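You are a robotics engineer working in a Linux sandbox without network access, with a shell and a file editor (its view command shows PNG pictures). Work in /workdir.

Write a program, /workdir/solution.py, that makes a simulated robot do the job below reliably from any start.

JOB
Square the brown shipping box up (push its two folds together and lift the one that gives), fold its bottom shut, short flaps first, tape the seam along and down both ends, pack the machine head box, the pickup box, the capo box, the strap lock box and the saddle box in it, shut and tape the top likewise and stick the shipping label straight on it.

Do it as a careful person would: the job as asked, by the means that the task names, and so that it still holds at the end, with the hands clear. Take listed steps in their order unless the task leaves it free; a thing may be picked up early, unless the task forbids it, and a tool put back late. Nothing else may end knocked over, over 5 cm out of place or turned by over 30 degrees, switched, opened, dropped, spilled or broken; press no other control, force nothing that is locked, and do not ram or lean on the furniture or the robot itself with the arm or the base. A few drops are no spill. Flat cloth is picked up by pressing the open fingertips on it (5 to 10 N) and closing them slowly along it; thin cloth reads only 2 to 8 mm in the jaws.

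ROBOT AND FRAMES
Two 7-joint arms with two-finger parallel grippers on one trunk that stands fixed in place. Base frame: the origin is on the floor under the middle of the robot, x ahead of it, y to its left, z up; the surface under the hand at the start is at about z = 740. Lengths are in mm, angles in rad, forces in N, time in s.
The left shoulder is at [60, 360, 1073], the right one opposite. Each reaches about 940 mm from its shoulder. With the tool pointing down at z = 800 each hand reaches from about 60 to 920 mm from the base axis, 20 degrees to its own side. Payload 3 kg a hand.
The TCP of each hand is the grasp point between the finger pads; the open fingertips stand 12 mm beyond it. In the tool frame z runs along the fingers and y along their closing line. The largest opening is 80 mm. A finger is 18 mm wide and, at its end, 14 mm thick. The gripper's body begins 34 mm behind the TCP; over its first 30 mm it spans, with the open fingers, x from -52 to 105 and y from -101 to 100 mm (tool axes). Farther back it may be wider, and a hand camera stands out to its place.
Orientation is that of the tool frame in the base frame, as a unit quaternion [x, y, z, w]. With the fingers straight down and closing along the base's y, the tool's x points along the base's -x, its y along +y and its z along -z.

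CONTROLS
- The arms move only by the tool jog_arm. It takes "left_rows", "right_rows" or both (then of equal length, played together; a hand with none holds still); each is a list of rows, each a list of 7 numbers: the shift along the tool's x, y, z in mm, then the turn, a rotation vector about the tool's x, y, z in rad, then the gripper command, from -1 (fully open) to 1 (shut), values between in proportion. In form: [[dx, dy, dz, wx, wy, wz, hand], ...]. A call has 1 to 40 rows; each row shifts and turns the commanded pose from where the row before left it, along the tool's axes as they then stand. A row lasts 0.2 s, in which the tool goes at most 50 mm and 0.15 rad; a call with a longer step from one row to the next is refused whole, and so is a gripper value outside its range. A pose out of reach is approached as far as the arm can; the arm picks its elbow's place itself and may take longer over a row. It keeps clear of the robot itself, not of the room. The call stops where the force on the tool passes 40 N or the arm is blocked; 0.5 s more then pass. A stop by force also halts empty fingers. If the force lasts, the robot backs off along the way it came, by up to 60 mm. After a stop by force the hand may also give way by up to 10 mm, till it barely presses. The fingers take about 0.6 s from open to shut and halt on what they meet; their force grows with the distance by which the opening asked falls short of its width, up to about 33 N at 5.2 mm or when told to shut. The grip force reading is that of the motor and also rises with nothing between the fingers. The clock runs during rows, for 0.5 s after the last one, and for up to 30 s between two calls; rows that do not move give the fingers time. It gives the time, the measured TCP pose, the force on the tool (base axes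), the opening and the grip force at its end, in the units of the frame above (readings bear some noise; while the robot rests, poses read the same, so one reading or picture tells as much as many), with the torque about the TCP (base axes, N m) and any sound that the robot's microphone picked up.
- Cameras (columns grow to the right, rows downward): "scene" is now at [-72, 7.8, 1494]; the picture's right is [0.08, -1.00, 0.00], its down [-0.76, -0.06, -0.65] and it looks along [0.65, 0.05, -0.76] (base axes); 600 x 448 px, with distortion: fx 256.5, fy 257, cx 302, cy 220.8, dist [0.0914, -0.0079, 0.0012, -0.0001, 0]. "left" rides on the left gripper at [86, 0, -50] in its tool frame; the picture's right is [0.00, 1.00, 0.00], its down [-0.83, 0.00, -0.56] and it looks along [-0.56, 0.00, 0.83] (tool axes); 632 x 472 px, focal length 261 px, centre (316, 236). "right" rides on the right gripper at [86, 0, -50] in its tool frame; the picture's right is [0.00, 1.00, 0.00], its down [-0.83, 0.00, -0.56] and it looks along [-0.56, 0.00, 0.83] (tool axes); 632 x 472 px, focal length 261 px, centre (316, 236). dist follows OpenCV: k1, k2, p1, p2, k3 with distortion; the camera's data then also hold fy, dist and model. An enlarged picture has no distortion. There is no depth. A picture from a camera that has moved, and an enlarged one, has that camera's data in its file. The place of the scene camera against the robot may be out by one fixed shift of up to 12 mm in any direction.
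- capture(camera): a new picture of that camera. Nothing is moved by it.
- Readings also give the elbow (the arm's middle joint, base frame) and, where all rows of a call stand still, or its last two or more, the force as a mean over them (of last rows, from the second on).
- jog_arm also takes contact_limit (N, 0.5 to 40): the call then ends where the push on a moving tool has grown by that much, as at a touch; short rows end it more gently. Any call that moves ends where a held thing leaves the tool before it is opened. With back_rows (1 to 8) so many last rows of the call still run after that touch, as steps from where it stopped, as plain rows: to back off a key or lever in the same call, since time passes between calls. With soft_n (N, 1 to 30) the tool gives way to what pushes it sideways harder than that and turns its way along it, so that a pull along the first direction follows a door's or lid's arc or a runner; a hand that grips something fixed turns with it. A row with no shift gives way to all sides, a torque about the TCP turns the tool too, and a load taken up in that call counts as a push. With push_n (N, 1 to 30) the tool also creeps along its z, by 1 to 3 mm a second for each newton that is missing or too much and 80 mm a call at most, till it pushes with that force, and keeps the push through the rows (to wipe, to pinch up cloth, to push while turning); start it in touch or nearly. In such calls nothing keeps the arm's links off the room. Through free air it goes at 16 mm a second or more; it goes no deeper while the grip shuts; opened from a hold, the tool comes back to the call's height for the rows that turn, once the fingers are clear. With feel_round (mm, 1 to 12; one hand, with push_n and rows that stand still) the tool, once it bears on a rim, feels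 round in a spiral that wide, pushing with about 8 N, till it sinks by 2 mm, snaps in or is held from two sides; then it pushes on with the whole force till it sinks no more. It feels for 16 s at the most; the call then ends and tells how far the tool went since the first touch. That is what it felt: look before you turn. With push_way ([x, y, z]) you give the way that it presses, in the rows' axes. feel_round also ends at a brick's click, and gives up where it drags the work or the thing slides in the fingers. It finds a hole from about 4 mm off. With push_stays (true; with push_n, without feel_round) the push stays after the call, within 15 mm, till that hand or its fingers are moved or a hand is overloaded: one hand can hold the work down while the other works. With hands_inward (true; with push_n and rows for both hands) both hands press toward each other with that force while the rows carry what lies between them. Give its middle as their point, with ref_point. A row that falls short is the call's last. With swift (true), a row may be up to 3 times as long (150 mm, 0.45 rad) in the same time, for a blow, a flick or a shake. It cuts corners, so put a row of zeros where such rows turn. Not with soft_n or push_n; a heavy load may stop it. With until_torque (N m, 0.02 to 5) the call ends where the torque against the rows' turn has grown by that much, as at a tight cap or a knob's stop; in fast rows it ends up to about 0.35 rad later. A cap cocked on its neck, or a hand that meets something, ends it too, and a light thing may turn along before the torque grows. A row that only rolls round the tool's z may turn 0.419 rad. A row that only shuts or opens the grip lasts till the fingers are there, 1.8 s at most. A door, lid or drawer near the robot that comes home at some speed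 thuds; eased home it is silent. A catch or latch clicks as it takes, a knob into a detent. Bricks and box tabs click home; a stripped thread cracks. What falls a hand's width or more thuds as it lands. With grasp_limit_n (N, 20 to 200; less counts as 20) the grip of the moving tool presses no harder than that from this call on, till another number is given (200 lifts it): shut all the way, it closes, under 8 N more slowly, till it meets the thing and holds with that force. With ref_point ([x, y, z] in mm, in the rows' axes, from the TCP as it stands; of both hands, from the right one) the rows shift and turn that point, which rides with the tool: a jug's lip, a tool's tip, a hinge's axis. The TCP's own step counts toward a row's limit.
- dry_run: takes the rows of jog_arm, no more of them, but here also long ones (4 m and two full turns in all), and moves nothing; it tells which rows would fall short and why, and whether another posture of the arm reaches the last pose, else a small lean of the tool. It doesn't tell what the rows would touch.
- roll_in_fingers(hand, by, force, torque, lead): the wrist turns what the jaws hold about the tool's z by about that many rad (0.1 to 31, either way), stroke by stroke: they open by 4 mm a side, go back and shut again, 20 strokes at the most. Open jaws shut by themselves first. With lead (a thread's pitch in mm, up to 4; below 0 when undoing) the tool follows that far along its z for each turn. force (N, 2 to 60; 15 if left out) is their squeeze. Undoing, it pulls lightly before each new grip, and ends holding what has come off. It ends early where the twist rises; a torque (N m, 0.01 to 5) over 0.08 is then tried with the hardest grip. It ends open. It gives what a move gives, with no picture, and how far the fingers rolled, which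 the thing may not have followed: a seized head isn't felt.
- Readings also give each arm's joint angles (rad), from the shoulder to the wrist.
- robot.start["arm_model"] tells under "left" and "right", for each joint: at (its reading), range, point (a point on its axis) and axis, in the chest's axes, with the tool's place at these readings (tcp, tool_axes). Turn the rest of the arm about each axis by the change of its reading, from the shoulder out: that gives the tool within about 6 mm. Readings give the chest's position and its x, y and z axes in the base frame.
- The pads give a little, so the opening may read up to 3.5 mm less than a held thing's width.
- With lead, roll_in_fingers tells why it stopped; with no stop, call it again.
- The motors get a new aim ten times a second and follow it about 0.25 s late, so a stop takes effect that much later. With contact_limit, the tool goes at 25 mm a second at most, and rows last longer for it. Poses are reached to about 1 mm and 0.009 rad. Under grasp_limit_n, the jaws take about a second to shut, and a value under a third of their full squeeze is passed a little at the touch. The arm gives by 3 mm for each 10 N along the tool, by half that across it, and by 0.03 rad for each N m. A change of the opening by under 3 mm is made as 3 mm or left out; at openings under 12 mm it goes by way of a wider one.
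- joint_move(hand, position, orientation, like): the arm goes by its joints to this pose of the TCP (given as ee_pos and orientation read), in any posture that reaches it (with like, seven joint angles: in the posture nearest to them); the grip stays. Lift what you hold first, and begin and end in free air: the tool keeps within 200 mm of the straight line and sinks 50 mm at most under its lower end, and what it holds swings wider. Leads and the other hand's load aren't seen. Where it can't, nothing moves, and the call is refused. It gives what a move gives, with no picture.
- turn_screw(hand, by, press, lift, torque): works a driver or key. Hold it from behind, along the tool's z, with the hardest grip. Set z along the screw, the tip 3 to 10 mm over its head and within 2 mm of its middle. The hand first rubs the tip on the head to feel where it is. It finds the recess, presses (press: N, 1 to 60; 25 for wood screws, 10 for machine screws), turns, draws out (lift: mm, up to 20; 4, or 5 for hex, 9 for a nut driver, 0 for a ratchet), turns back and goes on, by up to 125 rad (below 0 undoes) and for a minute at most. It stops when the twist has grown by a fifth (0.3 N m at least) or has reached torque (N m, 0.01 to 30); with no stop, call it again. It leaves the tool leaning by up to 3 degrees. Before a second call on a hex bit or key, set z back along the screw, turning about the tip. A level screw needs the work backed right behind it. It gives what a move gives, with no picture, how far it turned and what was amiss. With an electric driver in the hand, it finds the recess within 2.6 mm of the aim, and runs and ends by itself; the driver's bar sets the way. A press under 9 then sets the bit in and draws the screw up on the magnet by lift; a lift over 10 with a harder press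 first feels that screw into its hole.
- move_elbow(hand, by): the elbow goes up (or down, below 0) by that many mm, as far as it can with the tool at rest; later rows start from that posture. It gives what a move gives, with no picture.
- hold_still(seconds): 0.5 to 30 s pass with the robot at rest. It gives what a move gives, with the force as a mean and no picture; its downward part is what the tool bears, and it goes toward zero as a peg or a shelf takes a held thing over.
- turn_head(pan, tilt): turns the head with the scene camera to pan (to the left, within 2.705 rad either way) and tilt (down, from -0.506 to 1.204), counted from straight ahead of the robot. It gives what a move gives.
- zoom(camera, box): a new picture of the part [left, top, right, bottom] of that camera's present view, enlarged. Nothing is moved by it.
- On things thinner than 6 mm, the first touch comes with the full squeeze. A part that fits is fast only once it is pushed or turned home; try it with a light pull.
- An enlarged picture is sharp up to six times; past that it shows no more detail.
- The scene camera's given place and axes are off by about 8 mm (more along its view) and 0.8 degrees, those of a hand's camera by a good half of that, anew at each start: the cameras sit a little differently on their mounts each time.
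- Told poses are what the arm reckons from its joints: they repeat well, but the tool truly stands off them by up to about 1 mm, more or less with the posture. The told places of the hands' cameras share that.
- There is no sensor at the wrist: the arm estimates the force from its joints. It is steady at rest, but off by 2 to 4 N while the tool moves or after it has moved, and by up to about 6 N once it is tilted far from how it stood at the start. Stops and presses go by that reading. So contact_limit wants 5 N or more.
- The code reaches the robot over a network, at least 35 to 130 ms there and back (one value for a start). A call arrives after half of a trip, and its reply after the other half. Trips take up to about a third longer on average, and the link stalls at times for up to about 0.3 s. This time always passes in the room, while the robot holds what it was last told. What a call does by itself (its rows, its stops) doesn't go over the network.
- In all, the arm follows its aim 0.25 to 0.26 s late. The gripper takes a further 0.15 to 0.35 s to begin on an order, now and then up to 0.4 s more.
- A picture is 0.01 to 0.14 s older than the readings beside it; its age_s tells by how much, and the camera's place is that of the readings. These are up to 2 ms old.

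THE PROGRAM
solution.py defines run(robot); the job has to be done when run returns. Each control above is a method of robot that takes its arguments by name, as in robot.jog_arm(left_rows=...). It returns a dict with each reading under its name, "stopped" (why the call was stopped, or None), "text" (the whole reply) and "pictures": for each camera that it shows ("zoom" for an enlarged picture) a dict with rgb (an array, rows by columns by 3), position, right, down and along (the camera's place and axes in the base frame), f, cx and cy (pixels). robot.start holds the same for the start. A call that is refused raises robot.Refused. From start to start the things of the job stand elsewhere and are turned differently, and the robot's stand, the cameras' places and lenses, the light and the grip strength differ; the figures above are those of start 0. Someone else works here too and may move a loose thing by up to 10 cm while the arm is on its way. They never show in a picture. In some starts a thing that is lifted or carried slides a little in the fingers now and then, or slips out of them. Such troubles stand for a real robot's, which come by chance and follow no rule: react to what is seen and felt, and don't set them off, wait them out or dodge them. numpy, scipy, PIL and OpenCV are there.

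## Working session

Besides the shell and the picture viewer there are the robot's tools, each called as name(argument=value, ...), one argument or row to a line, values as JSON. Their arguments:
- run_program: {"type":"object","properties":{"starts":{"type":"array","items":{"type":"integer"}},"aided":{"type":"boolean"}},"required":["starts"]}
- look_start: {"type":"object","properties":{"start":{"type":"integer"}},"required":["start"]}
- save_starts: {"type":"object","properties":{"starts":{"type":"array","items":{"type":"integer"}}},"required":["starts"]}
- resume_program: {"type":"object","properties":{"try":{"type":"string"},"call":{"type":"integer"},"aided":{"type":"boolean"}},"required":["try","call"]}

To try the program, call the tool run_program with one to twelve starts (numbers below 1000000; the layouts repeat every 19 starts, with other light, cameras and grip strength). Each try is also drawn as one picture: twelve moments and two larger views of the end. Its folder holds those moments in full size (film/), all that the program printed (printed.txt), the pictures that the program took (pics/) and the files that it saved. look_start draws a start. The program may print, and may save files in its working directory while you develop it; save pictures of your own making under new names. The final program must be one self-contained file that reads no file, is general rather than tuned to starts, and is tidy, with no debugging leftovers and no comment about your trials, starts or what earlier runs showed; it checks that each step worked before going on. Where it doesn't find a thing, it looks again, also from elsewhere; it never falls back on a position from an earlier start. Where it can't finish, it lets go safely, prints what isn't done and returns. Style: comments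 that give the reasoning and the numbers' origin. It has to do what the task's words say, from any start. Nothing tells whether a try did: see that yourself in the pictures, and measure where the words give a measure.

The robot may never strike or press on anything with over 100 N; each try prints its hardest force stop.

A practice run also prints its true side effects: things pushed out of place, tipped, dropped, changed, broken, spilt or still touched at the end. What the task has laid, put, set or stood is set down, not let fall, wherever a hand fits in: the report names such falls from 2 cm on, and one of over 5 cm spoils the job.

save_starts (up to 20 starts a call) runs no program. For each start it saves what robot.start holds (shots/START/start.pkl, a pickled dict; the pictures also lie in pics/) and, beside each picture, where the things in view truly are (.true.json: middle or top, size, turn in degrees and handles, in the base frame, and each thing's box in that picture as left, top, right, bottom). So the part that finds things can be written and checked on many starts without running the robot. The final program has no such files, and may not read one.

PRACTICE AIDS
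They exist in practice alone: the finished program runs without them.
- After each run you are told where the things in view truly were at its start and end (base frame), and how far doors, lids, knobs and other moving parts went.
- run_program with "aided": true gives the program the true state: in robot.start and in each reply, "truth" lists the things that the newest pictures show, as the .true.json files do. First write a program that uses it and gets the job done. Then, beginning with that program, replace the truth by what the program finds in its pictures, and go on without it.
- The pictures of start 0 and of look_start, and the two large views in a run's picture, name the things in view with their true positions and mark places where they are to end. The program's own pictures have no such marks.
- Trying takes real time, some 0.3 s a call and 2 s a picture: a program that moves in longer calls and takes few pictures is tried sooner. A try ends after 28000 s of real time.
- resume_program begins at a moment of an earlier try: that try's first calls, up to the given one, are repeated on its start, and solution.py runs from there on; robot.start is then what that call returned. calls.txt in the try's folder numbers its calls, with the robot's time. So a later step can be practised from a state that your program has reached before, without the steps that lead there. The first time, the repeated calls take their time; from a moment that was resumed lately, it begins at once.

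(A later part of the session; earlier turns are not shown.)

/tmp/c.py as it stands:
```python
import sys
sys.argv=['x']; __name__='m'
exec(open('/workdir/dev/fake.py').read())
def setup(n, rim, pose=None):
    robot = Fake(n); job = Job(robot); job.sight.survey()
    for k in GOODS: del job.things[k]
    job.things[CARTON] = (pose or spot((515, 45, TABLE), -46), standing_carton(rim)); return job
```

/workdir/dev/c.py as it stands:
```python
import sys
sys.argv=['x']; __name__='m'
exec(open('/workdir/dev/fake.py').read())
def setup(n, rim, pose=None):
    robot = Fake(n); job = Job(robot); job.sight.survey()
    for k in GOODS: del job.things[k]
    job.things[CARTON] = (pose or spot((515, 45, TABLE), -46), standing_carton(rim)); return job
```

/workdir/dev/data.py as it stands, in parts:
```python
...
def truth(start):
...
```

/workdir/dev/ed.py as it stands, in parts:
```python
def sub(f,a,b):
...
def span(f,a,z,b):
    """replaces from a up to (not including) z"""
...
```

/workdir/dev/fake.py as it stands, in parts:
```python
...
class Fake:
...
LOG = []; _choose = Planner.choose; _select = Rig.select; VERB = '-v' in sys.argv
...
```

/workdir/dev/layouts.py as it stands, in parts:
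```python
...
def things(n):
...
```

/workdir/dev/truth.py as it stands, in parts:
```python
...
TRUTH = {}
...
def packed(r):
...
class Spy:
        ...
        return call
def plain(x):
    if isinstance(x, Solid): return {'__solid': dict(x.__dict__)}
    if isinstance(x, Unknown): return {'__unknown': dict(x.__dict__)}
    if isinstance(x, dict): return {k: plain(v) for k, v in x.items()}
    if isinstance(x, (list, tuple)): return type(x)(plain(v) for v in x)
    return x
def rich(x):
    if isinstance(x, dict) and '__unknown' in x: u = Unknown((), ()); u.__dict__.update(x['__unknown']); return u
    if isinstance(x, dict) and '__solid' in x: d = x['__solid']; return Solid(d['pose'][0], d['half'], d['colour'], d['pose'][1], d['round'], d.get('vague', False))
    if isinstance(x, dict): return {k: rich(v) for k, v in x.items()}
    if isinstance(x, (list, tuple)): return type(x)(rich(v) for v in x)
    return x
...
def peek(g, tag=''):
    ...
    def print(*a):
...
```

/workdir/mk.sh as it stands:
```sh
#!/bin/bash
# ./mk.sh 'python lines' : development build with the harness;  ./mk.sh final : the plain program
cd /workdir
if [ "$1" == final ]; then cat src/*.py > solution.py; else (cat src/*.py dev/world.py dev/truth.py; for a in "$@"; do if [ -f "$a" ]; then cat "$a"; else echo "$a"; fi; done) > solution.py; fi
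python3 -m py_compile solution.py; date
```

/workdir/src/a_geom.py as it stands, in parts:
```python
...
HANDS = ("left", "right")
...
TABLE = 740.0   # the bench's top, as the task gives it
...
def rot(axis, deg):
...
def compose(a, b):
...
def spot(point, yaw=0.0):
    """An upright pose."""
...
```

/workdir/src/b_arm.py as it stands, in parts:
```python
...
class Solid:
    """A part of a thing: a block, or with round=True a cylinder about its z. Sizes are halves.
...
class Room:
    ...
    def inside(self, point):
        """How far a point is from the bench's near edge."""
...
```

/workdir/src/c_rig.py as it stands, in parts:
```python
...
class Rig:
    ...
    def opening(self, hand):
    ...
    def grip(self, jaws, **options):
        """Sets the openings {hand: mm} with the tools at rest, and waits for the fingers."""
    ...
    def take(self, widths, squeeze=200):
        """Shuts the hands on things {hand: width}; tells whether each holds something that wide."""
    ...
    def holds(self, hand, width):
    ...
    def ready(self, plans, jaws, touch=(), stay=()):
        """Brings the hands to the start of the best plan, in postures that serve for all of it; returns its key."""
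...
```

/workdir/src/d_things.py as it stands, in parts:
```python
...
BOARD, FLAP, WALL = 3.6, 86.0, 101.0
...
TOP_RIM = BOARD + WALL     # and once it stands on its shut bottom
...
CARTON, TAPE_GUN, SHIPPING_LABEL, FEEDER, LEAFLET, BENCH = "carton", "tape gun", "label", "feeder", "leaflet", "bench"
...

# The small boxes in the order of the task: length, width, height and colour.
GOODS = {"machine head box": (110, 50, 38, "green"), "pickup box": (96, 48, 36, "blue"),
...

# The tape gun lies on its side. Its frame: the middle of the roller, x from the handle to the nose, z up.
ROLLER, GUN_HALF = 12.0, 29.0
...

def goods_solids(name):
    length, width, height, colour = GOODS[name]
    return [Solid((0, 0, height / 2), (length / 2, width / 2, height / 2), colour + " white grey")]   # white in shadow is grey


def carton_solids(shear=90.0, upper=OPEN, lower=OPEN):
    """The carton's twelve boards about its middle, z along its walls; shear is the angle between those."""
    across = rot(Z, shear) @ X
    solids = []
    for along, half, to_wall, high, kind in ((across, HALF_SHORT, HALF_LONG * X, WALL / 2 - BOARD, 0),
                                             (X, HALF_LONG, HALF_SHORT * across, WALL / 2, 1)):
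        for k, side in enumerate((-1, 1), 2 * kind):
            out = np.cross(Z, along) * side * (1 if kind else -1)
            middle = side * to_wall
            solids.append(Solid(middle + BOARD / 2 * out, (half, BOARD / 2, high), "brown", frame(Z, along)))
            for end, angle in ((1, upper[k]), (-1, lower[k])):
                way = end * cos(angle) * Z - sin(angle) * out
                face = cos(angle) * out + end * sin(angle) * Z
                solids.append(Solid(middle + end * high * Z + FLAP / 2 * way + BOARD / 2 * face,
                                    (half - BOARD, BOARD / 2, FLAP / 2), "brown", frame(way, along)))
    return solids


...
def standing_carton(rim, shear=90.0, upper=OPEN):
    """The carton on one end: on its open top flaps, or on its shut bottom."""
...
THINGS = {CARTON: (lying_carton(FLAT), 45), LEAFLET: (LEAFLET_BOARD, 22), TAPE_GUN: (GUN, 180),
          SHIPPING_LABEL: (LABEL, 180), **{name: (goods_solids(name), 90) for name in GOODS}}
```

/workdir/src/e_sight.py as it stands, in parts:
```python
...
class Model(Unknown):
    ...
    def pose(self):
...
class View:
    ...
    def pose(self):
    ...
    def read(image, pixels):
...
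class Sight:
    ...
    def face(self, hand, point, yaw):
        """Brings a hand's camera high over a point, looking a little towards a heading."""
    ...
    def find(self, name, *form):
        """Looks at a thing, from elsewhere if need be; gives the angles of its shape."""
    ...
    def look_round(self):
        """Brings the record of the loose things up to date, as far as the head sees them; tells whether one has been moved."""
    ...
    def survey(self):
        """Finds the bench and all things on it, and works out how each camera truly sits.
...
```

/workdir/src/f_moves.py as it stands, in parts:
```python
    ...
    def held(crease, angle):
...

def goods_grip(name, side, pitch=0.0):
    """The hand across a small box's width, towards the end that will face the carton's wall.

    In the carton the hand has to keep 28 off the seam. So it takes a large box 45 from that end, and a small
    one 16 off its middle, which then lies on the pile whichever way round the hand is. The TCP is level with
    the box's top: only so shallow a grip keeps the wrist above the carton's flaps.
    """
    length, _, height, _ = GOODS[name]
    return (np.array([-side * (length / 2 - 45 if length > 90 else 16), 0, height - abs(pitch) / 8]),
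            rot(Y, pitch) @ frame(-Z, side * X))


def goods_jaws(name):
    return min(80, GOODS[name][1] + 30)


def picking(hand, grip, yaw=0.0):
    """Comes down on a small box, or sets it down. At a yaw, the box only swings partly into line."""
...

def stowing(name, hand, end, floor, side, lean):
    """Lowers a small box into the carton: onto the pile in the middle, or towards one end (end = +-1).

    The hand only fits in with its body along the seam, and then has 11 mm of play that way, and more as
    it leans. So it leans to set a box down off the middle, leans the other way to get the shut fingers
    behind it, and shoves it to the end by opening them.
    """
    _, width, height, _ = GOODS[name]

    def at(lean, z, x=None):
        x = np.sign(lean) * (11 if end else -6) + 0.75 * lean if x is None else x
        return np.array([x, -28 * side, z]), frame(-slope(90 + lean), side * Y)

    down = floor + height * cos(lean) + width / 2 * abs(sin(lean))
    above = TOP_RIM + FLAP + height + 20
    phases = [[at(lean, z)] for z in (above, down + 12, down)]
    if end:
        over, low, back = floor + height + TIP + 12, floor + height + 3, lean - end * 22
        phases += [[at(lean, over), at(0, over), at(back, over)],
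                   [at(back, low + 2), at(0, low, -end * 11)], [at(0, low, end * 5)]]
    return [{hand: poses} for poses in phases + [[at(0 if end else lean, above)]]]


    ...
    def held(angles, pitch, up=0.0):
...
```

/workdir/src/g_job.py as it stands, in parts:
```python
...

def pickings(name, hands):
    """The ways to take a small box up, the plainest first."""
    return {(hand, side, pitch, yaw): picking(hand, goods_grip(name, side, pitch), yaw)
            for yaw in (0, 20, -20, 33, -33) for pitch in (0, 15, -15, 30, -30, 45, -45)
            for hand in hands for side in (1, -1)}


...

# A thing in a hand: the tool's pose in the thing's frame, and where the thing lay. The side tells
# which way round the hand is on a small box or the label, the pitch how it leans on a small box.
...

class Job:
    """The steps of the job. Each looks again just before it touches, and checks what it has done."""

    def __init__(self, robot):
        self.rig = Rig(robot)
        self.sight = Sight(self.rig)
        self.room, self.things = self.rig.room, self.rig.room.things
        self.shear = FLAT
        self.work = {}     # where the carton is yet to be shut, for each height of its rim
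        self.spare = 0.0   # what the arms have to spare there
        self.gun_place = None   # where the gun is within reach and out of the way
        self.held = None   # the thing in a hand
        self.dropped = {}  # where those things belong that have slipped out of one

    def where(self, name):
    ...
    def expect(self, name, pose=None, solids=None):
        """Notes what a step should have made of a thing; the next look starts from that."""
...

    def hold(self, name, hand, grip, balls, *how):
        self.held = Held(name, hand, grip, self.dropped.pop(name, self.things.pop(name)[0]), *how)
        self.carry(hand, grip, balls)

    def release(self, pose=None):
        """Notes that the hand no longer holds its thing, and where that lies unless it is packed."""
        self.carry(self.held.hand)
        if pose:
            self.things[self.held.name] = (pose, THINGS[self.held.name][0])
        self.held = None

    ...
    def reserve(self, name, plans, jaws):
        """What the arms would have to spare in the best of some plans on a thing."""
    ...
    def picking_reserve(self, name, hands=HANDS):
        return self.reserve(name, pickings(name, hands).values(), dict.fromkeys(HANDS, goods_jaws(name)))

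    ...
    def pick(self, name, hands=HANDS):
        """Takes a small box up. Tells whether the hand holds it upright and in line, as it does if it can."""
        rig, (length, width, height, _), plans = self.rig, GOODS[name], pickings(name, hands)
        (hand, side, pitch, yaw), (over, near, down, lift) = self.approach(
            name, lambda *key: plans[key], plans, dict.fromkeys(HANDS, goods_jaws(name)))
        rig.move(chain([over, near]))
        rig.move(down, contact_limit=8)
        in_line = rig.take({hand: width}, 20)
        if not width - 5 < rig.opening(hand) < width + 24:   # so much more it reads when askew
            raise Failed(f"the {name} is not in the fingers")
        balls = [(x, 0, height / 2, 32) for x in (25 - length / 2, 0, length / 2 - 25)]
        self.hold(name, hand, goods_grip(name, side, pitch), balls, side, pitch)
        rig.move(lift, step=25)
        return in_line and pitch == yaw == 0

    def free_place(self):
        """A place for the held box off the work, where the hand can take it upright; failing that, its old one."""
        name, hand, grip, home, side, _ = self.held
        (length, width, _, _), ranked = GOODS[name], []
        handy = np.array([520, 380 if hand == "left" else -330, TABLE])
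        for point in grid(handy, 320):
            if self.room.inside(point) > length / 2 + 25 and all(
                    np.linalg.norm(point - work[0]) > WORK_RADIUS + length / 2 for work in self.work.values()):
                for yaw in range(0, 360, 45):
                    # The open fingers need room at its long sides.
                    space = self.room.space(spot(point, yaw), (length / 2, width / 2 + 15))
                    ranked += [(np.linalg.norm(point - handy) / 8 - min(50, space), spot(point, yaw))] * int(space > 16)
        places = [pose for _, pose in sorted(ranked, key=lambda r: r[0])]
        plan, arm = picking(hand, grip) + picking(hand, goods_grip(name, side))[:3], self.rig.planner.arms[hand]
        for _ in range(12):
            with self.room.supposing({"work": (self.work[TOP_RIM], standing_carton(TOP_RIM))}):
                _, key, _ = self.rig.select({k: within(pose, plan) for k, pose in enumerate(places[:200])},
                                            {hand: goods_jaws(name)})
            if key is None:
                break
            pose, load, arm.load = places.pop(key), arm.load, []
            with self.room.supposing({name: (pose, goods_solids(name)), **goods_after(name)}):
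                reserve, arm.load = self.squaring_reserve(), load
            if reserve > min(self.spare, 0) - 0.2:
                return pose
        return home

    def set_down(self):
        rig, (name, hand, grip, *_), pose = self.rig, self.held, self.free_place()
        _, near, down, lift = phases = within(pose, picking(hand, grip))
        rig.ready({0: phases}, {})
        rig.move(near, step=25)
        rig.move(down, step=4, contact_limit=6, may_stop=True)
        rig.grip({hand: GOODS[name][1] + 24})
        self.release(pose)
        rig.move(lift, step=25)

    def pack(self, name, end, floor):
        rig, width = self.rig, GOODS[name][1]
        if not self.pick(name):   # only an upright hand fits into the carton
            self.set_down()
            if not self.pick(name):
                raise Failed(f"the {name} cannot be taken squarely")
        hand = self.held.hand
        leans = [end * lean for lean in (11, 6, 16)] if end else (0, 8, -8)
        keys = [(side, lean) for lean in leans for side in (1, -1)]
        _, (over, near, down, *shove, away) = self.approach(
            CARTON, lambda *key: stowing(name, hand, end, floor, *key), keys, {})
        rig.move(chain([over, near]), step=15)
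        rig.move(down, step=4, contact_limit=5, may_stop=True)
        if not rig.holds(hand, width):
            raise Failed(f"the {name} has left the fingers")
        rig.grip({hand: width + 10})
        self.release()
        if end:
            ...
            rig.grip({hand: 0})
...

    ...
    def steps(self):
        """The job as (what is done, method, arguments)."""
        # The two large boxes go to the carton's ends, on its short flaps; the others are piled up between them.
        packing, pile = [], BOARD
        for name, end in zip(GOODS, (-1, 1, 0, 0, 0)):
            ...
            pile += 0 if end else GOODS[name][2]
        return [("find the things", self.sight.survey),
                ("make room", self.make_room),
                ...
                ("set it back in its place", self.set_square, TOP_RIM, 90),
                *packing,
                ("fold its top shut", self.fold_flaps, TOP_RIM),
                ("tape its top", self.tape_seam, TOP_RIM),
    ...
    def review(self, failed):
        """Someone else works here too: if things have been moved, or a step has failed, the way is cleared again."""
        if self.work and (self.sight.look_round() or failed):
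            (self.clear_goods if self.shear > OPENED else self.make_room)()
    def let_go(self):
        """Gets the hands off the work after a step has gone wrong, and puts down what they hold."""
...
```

```bash
cd /workdir; grep -n "GOODS\|goods_" dev/*.py | cut -c1-200; cat /tmp/f1.txt /tmp/f2.txt | cut -c1-330
```

```text
dev/c.py:6:    for k in GOODS: del job.things[k]
dev/truth.py:90:    return 'ERR %s %.1f' % (local(pose, place(new, c))[:2] - c[:2], wrap(heading(new[1][:, 0]) - heading(pose[1][:, 0]), 180 if name in GOODS else 360))
dev/world.py:13:    if name in GOODS and name in T: return spot([*T[name]['centre'][:2], TABLE], T[name]['yaw'])
dev/world.py:18:    for name in GOODS: room.things[name] = (true_pose(name, T), goods_solids(name))
L0 [1 W(515,45,-42)n3:0.4 W(515,45,-46)n1:0.5 <gun [ -1. -38.] 0>] [9 0.6#4] [10 0.4#1 -0.3#3] [11 -0.2#5] [16 0.3#3] clock 763 cpu 58 [('make_room>work_place>reserve_at', 19)]
```

```bash
cd /workdir; pgrep -af fake.py; cat /tmp/f1.txt /tmp/f2.txt | cut -c1-330; grep -n "GOODS\|goods_" src/*.py | cut -c1-60 | wc -l; grep -n "range(4)" src/g_job.py
```

```text
L16 [1 W(611,69,-56)n10:-0.1 W(587,69,-53)n4:0.1 W(611,45,-56)n12:0.3 W(587,45,-53)n1:0.2 <gun [ 17. -34.] 0>] [3 0.9#12] [6 0.3#0 0.3#0] [9 0.5#4] [10 -0.1#2] [11 0.7#100 1.1#1 <capo l -> 540,380> -0.2#5] [14 0.2#0] clock 773 cpu 157 [('make_room>work_place>reserve_at', 84)]
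L18 [1 W(587,21,-53)n4:0.3 W(587,45,-53)n1:0.2 0.8#8 0.8#4 0.4#17 <sadd l -> 840,440>] [2 0.8#1] [6 0.2#1 0.2#0] [9 0.6#4] [10 -0.1#2] [11 0.3#1 -0.2#5] [14 0.2#1] clock 768 cpu 103 [('make_room>work_place>reserve_at', 33)]
L11 [1 W(491,45,-43)n9:-0.1 W(515,45,-46)n1:0.5 W(515,45,-46)n2:0.1 W(515,45,-46)n1:0.5 0.9#9 <gun [38.  3.] -18> 1.1#32 <sadd l -> 600,400>] [2 0.5#2] [6 -0.1#1 -0.0#0] [7 0.1#0] [9 0.5#4] [10 0.5#1 -0.3#3] [11 -0.2#5] [16 0.3#3] clock 794 cpu 179 [('make_room>work_place>reserve_at', 72), ('make_room>squaring_reserve', 31)]
L9 [1 W(515,45,-42)n4:0.1 W(515,45,-46)n4:0.1 <sadd l -> 560,420>] [2 0.4#2] [6 0.1 -0.0#1 0.1] [7 0.3#0] [9 0.3#5] [10 1.3#14 1.5#1 <pick r -> 540,-370> 1.5#2] [11 -0.2#5] [15 0.1 0.1] [16 0.4#1] clock 818 cpu 88 
L6 [1 W(515,45,-42)n4:0.2 W(515,45,-46)n1:0.5] [6 0.2#0] [9 0.6#4] [10 -0.3#3] [11 -0.2#4] [13 0.4#24 0.5#1 <sadd l -> 520,380>] [15 0.6#1] [16 0.3#1] clock 767 cpu 68 [('make_room>work_place>reserve_at', 27)]
L3 [1 W(491,45,-43)n5:0.3 W(515,45,-46)n1:0.4] [6 0.5#1] [9 0.5#4] [10 -0.3#3] [11 0.7#5 <capo l -> 520,380> -0.2#5] [13 0.7#15 0.7#2 <sadd r -> 520,-370> 1.5#2] [16 0.3#3] clock 789 cpu 85 [('make_room>work_place>reserve_at', 34)]
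L0 [1 W(515,45,-42)n3:0.4 W(515,45,-46)n1:0.5 <gun [ -1. -38.] 0>] [9 0.6#4] [10 0.4#1 -0.3#3] [11 -0.2#5] [16 0.3#3] clock 763 cpu 58 [('make_room>work_place>reserve_at', 19)]
L1 [1 W(515,45,-46)n12:-0.2 W(515,45,-46)n11:-0.1 W(515,45,-46)n7:-0.0 W(515,45,-46)n1:0.2 1.1#1 <gun [ -3. -38.] 0>] [6 0.2 -0.1#1 -0.1#0 0.2] [7 0.0#0] [9 0.4#4] [10 0.4#6 <pick r -> 500,-410> 1.5#2] [11 0.9#72 1.5#8 <capo l -> 660,420> -0.2#5] [15 0.2 0.6#1 0.2] [16 0.4#1] clock 795 cpu 164 [('make_room>work_place>reserve_at'
L2 [1 W(491,93,-39)n14:-0.2 W(491,93,-39)n13:0.2 W(491,45,-43)n8:-0.0 W(515,45,-46)n1:0.5 <gun [ -3. -38.] 0>] [3 1.5#2] [6 0.5#1] [7 -0.0#0] [9 0.5#4] [10 0.7#1 -0.1#2] [11 -0.2#5] [16 0.3#1] clock 760 cpu 291 [('make_room>work_place>reserve_at', 250)]
L4 [1 W(515,45,-42)n4:0.2 W(515,45,-46)n1:0.5] [6 0.2#0] [9 0.4#4] [10 1.1#1 -0.0#2] [11 -0.2#5] [15 0.6#1] [16 0.3#1] clock 731 cpu 67 [('make_room>work_place>reserve_at', 27)]
L10 [1 W(515,45,-42)n4:0.2 W(515,45,-46)n1:0.5] [6 0.2#0] [9 0.6#5] [10 -0.0#2] [11 1.5#8 <capo l -> 520,380> -0.2#5] [13 1.0#13 <sadd l -> 520,380>] [15 0.6#1] [16 0.3#1] clock 775 cpu 81 [('make_room>work_place>reserve_at', 28)]
28
89:        for _ in range(4):
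586:        for tried in range(4):
```

```bash
cd /workdir; PYTHONPATH=dev python3 - <<'E'
from ed import *
D,F,G='src/d_things.py','src/f_moves.py','src/g_job.py'
span(D,'# The small boxes in the order of the task','# The tape gun lies','''
class SmallBox(namedtuple("SmallBox", "length width height colour")):
    """One of the boxes to be packed. Its frame lies under its middle, x along its length."""

    def solids(self):
        colour = self.colour + " white grey"   # it has a white label, which is grey in shadow
        return [Solid((0, 0, self.height / 2), np.divide(self[:3], 2), colour)]

    def tipped(self, angle):
        """At 90 it lies on a long side; the sizes in between let a fit find its way from one to the other."""
        change = (self.width - self.height) * angle / 90
        return self._replace(width=self.width - change, height=self.height + change)


# In the order of the task.
GOODS = {"machine head box": SmallBox(110, 50, 38, "green"), "pickup box": SmallBox(96, 48, 36, "blue"),
         "capo box": SmallBox(90, 40, 28, "red"), "strap lock box": SmallBox(70, 42, 30, "yellow"),
         "saddle box": SmallBox(80, 44, 25, "purple")}

''')
span(D,'def goods_solids(name):','def carton_solids','')
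sub(D,'{name: (goods_solids(name), 90) for name in GOODS}','{name: (box.solids(), 90) for name, box in GOODS.items()}')
sub(F,'def goods_grip(name, side','def goods_grip(box, side')
sub(F,'    length, _, height, _ = GOODS[name]\n','    length, _, height, _ = box\n')
sub(F,'''def goods_jaws(name):
    return min(80, GOODS[name][1] + 30)''','''def goods_jaws(box):
    return min(80, box.width + 30)''')
sub(F,'def stowing(name, hand','def stowing(box, hand')
sub(F,'    _, width, height, _ = GOODS[name]\n','    _, width, height, _ = box\n')
sub(G,'def pickings(name, hands):','def pickings(box, hands):')
sub(G,'picking(hand, goods_grip(name, side, pitch), yaw)','picking(hand, goods_grip(box, side, pitch), yaw)')
sub(G,'''        self.held = None   # the thing in a hand
''','''        self.goods = dict(GOODS)   # the small boxes' sizes as they lie
        self.held = None   # the thing in a hand
''')
sub(G,'''            self.things[self.held.name] = (pose, THINGS[self.held.name][0])
''','''            name = self.held.name
            self.things[name] = (pose, self.goods[name].solids() if name in GOODS else THINGS[name][0])
''')
sub(G,'''        return self.reserve(name, pickings(name, hands).values(), dict.fromkeys(HANDS, goods_jaws(name)))''',
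'''        box = self.goods[name]
        return self.reserve(name, pickings(box, hands).values(), dict.fromkeys(HANDS, goods_jaws(box)))''')
sub(G,'''        rig, (length, width, height, _), plans = self.rig, GOODS[name], pickings(name, hands)
''','''        rig, box = self.rig, self.goods[name]
        plans = pickings(box, hands)
''')
sub(G,'plans, dict.fromkeys(HANDS, goods_jaws(name)))','plans, dict.fromkeys(HANDS, goods_jaws(box)))')
sub(G,'rig.take({hand: width}, 20)','rig.take({hand: box.width}, 20)')
sub(G,'if not width - 5 < rig.opening(hand) < width + 24:','if not -5 < rig.opening(hand) - box.width < 24:')
sub(G,'''        balls = [(x, 0, height / 2, 32) for x in (25 - length / 2, 0, length / 2 - 25)]
        self.hold(name, hand, goods_grip(name, side, pitch), balls, side, pitch)''','''        balls = [(along * (box.length / 2 - 25), 0, box.height / 2, 32) for along in (-1, 0, 1)]
        self.hold(name, hand, goods_grip(box, side, pitch), balls, side)''')
sub(G,'''        name, hand, grip, home, side, _ = self.held
        (length, width, _, _), ranked = GOODS[name], []
''','''        name, hand, grip, home, side = self.held
        box, ranked = self.goods[name], []
''')
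sub(G,'self.room.inside(point) > length / 2 + 25','self.room.inside(point) > box.length / 2 + 25')
sub(G,'WORK_RADIUS + length / 2','WORK_RADIUS + box.length / 2')
sub(G,'(length / 2, width / 2 + 15))','(box.length / 2, box.width / 2 + 15))')
sub(G,'picking(hand, goods_grip(name, side))[:3]','picking(hand, goods_grip(box, side))[:3]')
sub(G,'{hand: goods_jaws(name)})','{hand: goods_jaws(box)})')
sub(G,'(pose, goods_solids(name))','(pose, box.solids())')
sub(G,'GOODS[name][1] + 24','self.goods[name].width + 24')
sub(G,'''    def pack(self, name, end, floor):
        rig, width = self.rig, GOODS[name][1]
''','''    def see_lie(self, name):
        """A small box that has slipped out of the fingers may lie on its side; it is then packed like that."""
        form = (lambda angle: GOODS[name].tipped(angle).solids(), [(0,), (90,)])
        self.sight.find(name, *form)
        point = self.where(name)[0]
        self.sight.face("left" if point[1] > 0 else "right", point, 0)   # the head alone can't tell width from height
        angle, = self.sight.find(name, *form)
        self.goods[name] = GOODS[name].tipped(90 if angle > 45 else 0)
        self.expect(name, solids=self.goods[name].solids())

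    def pack(self, name):
        """The two large boxes go to the carton's ends, on its short flaps; the others are piled up between them."""
        rig, box, number = self.rig, self.goods[name], list(GOODS).index(name)
        end = (-1, 1, 0, 0, 0)[number]
        floor = 2 * BOARD if end else BOARD + sum(below.height for below in list(self.goods.values())[2:number])
''')
sub(G,'stowing(name, hand, end, floor, *key)','stowing(box, hand, end, floor, *key)')
sub(G,'rig.holds(hand, width)','rig.holds(hand, box.width)')
sub(G,'rig.grip({hand: width + 10})','rig.grip({hand: box.width + 10})')
span(G,'''        # The two large boxes go to the carton's ends, on its short flaps; the others are piled up between them.
        packing''','''        return [("find''','')
sub(G,'                *packing,\n','                *((f"pack the {name}", self.pack, name) for name in GOODS),\n')
span(G,'# A thing in a hand: the tool','''

class Job''','''# A thing in a hand: the tool's pose in the thing's frame, where the thing lay, and which way round the hand is on it.
Held = namedtuple("Held", "name hand grip home side")
''')
sub(G,'''    def hold(self, name, hand, grip, balls, *how):
        self.held = Held(name, hand, grip, self.dropped.pop(name, self.things.pop(name)[0]), *how)''','''    def hold(self, name, hand, grip, balls, side=1):
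        self.held = Held(name, hand, grip, self.dropped.pop(name, self.things.pop(name)[0]), side)''')
sub(G,'''        if self.work and (self.sight.look_round() or failed):''','''        for name in GOODS.keys() & self.dropped.keys():
            self.see_lie(name)
            del self.dropped[name]
        if self.work and (self.sight.look_round() or failed):''')
sub('dev/world.py','goods_solids(name)','GOODS[name].solids()')
sub('dev/truth.py','''def plain(x):
''','''def plain(x):
    if isinstance(x, SmallBox): return {'__box': tuple(x)}
''')
sub('dev/truth.py','''def rich(x):
''','''def rich(x):
    if isinstance(x, dict) and '__box' in x: return SmallBox(*x['__box'])
''')
E
cat src/*.py > /tmp/all.py; python3 -m pyflakes /tmp/all.py 2>&1 | head; grep -n "goods_solids" dev/*.py src/*.py; tail -n 4 /tmp/f1.txt | cut -c1-300; tail -n 5 /tmp/f2.txt | cut -c1-300; pgrep -af fake.py | wc -l
```

```text
python3.13: No module named pyflakes
L11 [1 W(491,45,-43)n9:-0.1 W(515,45,-46)n1:0.5 W(515,45,-46)n2:0.1 W(515,45,-46)n1:0.5 0.9#9 <gun [38.  3.] -18> 1.1#32 <sadd l -> 600,400>] [2 0.5#2] [6 -0.1#1 -0.0#0] [7 0.1#0] [9 0.5#4] [10 0.5#1 -0.3#3] [11 -0.2#5] [16 0.3#3] clock 794 cpu 179 [('make_room>work_place>reserve_at', 72), ('make_ro
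L9 [1 W(515,45,-42)n4:0.1 W(515,45,-46)n4:0.1 <sadd l -> 560,420>] [2 0.4#2] [6 0.1 -0.0#1 0.1] [7 0.3#0] [9 0.3#5] [10 1.3#14 1.5#1 <pick r -> 540,-370> 1.5#2] [11 -0.2#5] [15 0.1 0.1] [16 0.4#1] clock 818 cpu 88 
L6 [1 W(515,45,-42)n4:0.2 W(515,45,-46)n1:0.5] [6 0.2#0] [9 0.6#4] [10 -0.3#3] [11 -0.2#4] [13 0.4#24 0.5#1 <sadd l -> 520,380>] [15 0.6#1] [16 0.3#1] clock 767 cpu 68 [('make_room>work_place>reserve_at', 27)]
L3 [1 W(491,45,-43)n5:0.3 W(515,45,-46)n1:0.4] [6 0.5#1] [9 0.5#4] [10 -0.3#3] [11 0.7#5 <capo l -> 520,380> -0.2#5] [13 0.7#15 0.7#2 <sadd r -> 520,-370> 1.5#2] [16 0.3#3] clock 789 cpu 85 [('make_room>work_place>reserve_at', 34)]
L0 [1 W(515,45,-42)n3:0.4 W(515,45,-46)n1:0.5 <gun [ -1. -38.] 0>] [9 0.6#4] [10 0.4#1 -0.3#3] [11 -0.2#5] [16 0.3#3] clock 763 cpu 58 [('make_room>work_place>reserve_at', 19)]
L1 [1 W(515,45,-46)n12:-0.2 W(515,45,-46)n11:-0.1 W(515,45,-46)n7:-0.0 W(515,45,-46)n1:0.2 1.1#1 <gun [ -3. -38.] 0>] [6 0.2 -0.1#1 -0.1#0 0.2] [7 0.0#0] [9 0.4#4] [10 0.4#6 <pick r -> 500,-410> 1.5#2] [11 0.9#72 1.5#8 <capo l -> 660,420> -0.2#5] [15 0.2 0.6#1 0.2] [16 0.4#1] clock 795 cpu 164 [('ma
L2 [1 W(491,93,-39)n14:-0.2 W(491,93,-39)n13:0.2 W(491,45,-43)n8:-0.0 W(515,45,-46)n1:0.5 <gun [ -3. -38.] 0>] [3 1.5#2] [6 0.5#1] [7 -0.0#0] [9 0.5#4] [10 0.7#1 -0.1#2] [11 -0.2#5] [16 0.3#1] clock 760 cpu 291 [('make_room>work_place>reserve_at', 250)]
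L4 [1 W(515,45,-42)n4:0.2 W(515,45,-46)n1:0.5] [6 0.2#0] [9 0.4#4] [10 1.1#1 -0.0#2] [11 -0.2#5] [15 0.6#1] [16 0.3#1] clock 731 cpu 67 [('make_room>work_place>reserve_at', 27)]
L10 [1 W(515,45,-42)n4:0.2 W(515,45,-46)n1:0.5] [6 0.2#0] [9 0.6#5] [10 -0.0#2] [11 1.5#8 <capo l -> 520,380> -0.2#5] [13 1.0#13 <sadd l -> 520,380>] [15 0.6#1] [16 0.3#1] clock 775 cpu 81 [('make_room>work_place>reserve_at', 28)]
2
```

```bash
cd /workdir; cat > /tmp/side.py <<'E'
SIDE_TEST = {(3, 11): 'capo box', (5, 10): 'pickup box', (15, 13): 'saddle box', (17, 9): 'machine head box', (17, 12): 'strap lock box', (6, 11): 'capo box'} if 'smoke' not in os.getcwd() else {(6, 11): 'capo box'}
if 'smoke' not in os.getcwd(): del SIDE_TEST[6, 11]
def before(job, i):
    name = SIDE_TEST.get((LAYOUT, i))
    if not name: return
    try:
        job.pick(name); hand = job.held.hand; g = job.rig; pose = job.free_place(); grip = job.held.grip
        g.ready({(s, a): [{hand: [compose(pose, compose((np.array([0, 0, 112.]), rot(X, s * a)), grip))]}] for a in (88, 80, 70) for s in (1, -1)}, {})
        g.grip({hand: 80}); g.grip({hand: 0}); job.held = job.held._replace(home=pose); job.let_go(); peek(g, 'tipped'); print(TRUTH.get(name))
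    except Failed as e:
        print('test failed', e); job.let_go()
E
while pgrep -f fake.py >/dev/null; do sleep 5; done; tail -n 3 /tmp/f1.txt | cut -c1-260; tail -n 5 /tmp/f2.txt | cut -c1-260
```

```text
Still running in the background as job /tmp/bash_jobs.1000/1aee51fee6a7 (pid 24938).
```

```bash
kill -- -$(cat /tmp/bash_jobs.1000/1aee51fee6a7/pid); cd /workdir; pgrep -af "python.*fak[e]" | wc -l; tail -n 3 /tmp/f1.txt | cut -c1-260; tail -n 5 /tmp/f2.txt | cut -c1-260; ./mk.sh /tmp/side.py; time python3 dev/smoke.py 6 2>&1 | tail -8; grep -c "== step" /tmp/smoke_start6/trace.txt;  sed -n '/== step 11 /,/== step 12 /p' /tmp/smoke_start6/trace.txt | cut -c1-120 | grep -v "^  *[0-9]"
```

```text
0
L5 [1 W(491,69,-43)n10:-0.1 W(491,69,-43)n6:0.2 W(515,45,-42)n3:0.5 W(515,45,-46)n1:0.5 1.5#6 <gun [ 26. -28.] 0>] [9 1.5#1 0.4#5] [10 1.5#6 <pick r -> 500,-330> 1.5#2] [11 -0.2#5] [12 0.3#28 <stra l -> 520,380>] [16 0.3#3] clock 791 cpu 136 [('make_room>work_
L7 [1 W(515,45,-42)n4:0.5 W(515,45,-46)n1:0.5 1.3#4 <sadd l -> 520,360>] [9 0.5#4] [10 -0.3#3] [11 -0.2#4] [16 0.3#3] clock 745 cpu 105 [('make_room>work_place>reserve_at', 39)]
L8 [1 W(515,45,-46)n7:-0.0 W(515,45,-46)n4:0.1 W(515,45,-46)n3:0.1 W(515,45,-46)n1:0.2 0.7#1 <gun [-26. -28.] 0>] [6 -0.0#1 -0.0#0] [7 0.1#0] [9 0.3#5] [10 1.4#16 <pick l -> 600,420> -0.3#3] [11 -0.2#4] [12 0.8#56 <stra l -> 520,380>] [16 0.3#1] clock 803 cpu 
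L12 [1 W(515,69,-42)n10:-0.1 W(515,45,-46)n10:-0.1 W(491,69,-43)n10:-0.1 W(515,45,-46)n1:0.5 0.9#1 <gun [ -2. -38.] -18> <sadd l -> 600,340>] [2 -0.1#2] [6 -0.1#1 -0.2#0] [7 -0.1#2] [9 1.3#28 0.7#14 <mach l -> 380,320> 0.3#5] [10 1.5#46 0.5#3 <pick r -> 440,-4
L13 [1 W(491,45,-43)n4:0.3 W(515,45,-46)n1:0.5] [2 1.5#1] [9 1.3#44 1.0#1 <mach l -> 540,380> 0.6#4] [10 1.1#4 <pick l -> 520,380> -0.1#2] [11 -0.2#5] [13 0.7#9 <sadd l -> 520,380>] [16 0.4#1] clock 811 cpu 99 [('make_room>work_place>reserve_at', 31)]
L14 [1 W(515,45,-42)n4:0.2 W(515,45,-46)n1:0.5] [6 0.2#0] [9 0.5#4] [10 -0.1#2] [11 -0.2#5] [12 0.8#1] [13 0.6#32 <sadd l -> 520,380>] [16 0.3#1] clock 756 cpu 79 [('make_room>work_place>reserve_at', 32)]
L15 [1 W(515,45,-42)n4:0.4 W(515,45,-46)n1:0.5 <stra l -> 720,300>] [2 0.9#1] [9 0.5#4] [10 -0.3#3] [11 -0.2#5] [13 0.3#1] [16 0.3#1] clock 760 cpu 104 [('make_room>work_place>reserve_at', 38)]
L17 [1 W(515,45,-46)n7:-0.0 W(515,45,-46)n3:0.1 W(515,45,-42)n3:0.1 W(515,45,-46)n2:0.1 0.8#1 <gun [-26. -28.] 0> 0.9#15 <stra l -> 540,340>] [6 0.1 0.1] [7 0.1#0] [9 0.7#56 0.6#5 <mach l -> 520,460> 0.5#4] [10 -0.3#3] [11 -0.2#5] [15 0.1 0.1] [16 0.3#3] clock
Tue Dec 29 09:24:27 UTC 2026
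smoke ended
18
== step 11 at call 314, clock 385, real 125: pack the capo box
   plan ('left', 1, 0, 0) 1.0
   look #319 capo box sl share 0.97 of 588 moved [0.1 0. ] 0.0  no truth  0s
   plan None -9.0
test failed no posture of the arms serves for the move
   plan 0 1.5
   look #333 strap lock box s share 0.93 of 282 moved [ 0. -0.] -0.0  no truth  0s
   look #334 saddle box UNSEEN ['scene']
   look #335 label s share 0.98 of 1314 moved [-0.5  0.2] 0.0  no truth  0s
   look #336 leaflet s share 0.96 of 510 moved [-0.2  0.4] 0.0  no truth  0s
   look #337 tape gun s share 0.98 of 836 moved [0. 0.] 0.0  no truth  0s
   look #338 capo box s share 0.94 of 324 moved [-0. -0.] -0.0  no truth  0s
   plan ('left', 1, 0, 0) 1.5
   look #343 capo box sl share 0.97 of 588 moved [0.1 0. ] 0.0  no truth  0s
   plan (1, -8) -0.2
   look #352 carton slr share 0.99 of 2148 moved [ 0.  -0.1] 0.0  no truth  1s
== step 12 at call 356, clock 446, real 135: pack the strap lock boxbash: kill: (-24938) - No such process

real	3m12.489s
user	3m7.775s
sys	0m1.278s
```

```bash
cd /workdir; python3 - <<'E'
s=open('/tmp/side.py').read()
a=s.index("        g.ready("); b=s.index("        g.grip({hand: 80})")
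s=s[:a]+"        g.ready({(yaw, a): [{hand: [compose(spot(pose[0], yaw), compose((np.array([0, 0, 118.]), rot(X, a)), grip))]}] for a in (80, -80, 68, -68) for yaw in range(0, 360, 45)}, {})\n"+s[b:]
open('/tmp/side.py','w').write(s)
E
cat > /tmp/t.py <<'E'
exec(open('/workdir/dev/c.py').read())
os.chdir('/tmp'); exec(open('/tmp/side.py').read()); TRUTH={}; peek=lambda *a: None
for LAYOUT,i in SIDE_TEST:
    job=Job(Fake(LAYOUT)); job.sight.survey(); job.work={TOP_RIM: spot((515,45,TABLE),-46)}; job.things[CARTON]=(job.work[TOP_RIM],standing_carton(TOP_RIM)); job.shear=90
    LOG.clear(); before(job,i); job.review(True); print(LAYOUT,i,LOG,job.dropped,job.goods[SIDE_TEST[LAYOUT,i]])
E
timeout 400 python3 /tmp/t.py 2>&1 | tail; ./mk.sh /tmp/side.py
```

```text
None
3 11 ['0.7#5', '1.1#11'] {} SmallBox(length=90, width=40.0, height=28.0, colour='red')
None
5 10 ['1.5#2'] {} SmallBox(length=96, width=48.0, height=36.0, colour='blue')
None
15 13 ['0.4#1', '0.4#2', '1.2#1'] {} SmallBox(length=80, width=44.0, height=25.0, colour='purple')
None
17 9 ['0.6#1', '1.2#1', '0.3#21', '0.5#47', '<stra l -> 600,460>'] {} SmallBox(length=110, width=50.0, height=38.0, colour='green')
None
17 12 ['0.5#41', '0.7#6', '0.7#6'] {} SmallBox(length=70, width=42.0, height=30.0, colour='yellow')
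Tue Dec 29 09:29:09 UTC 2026
```

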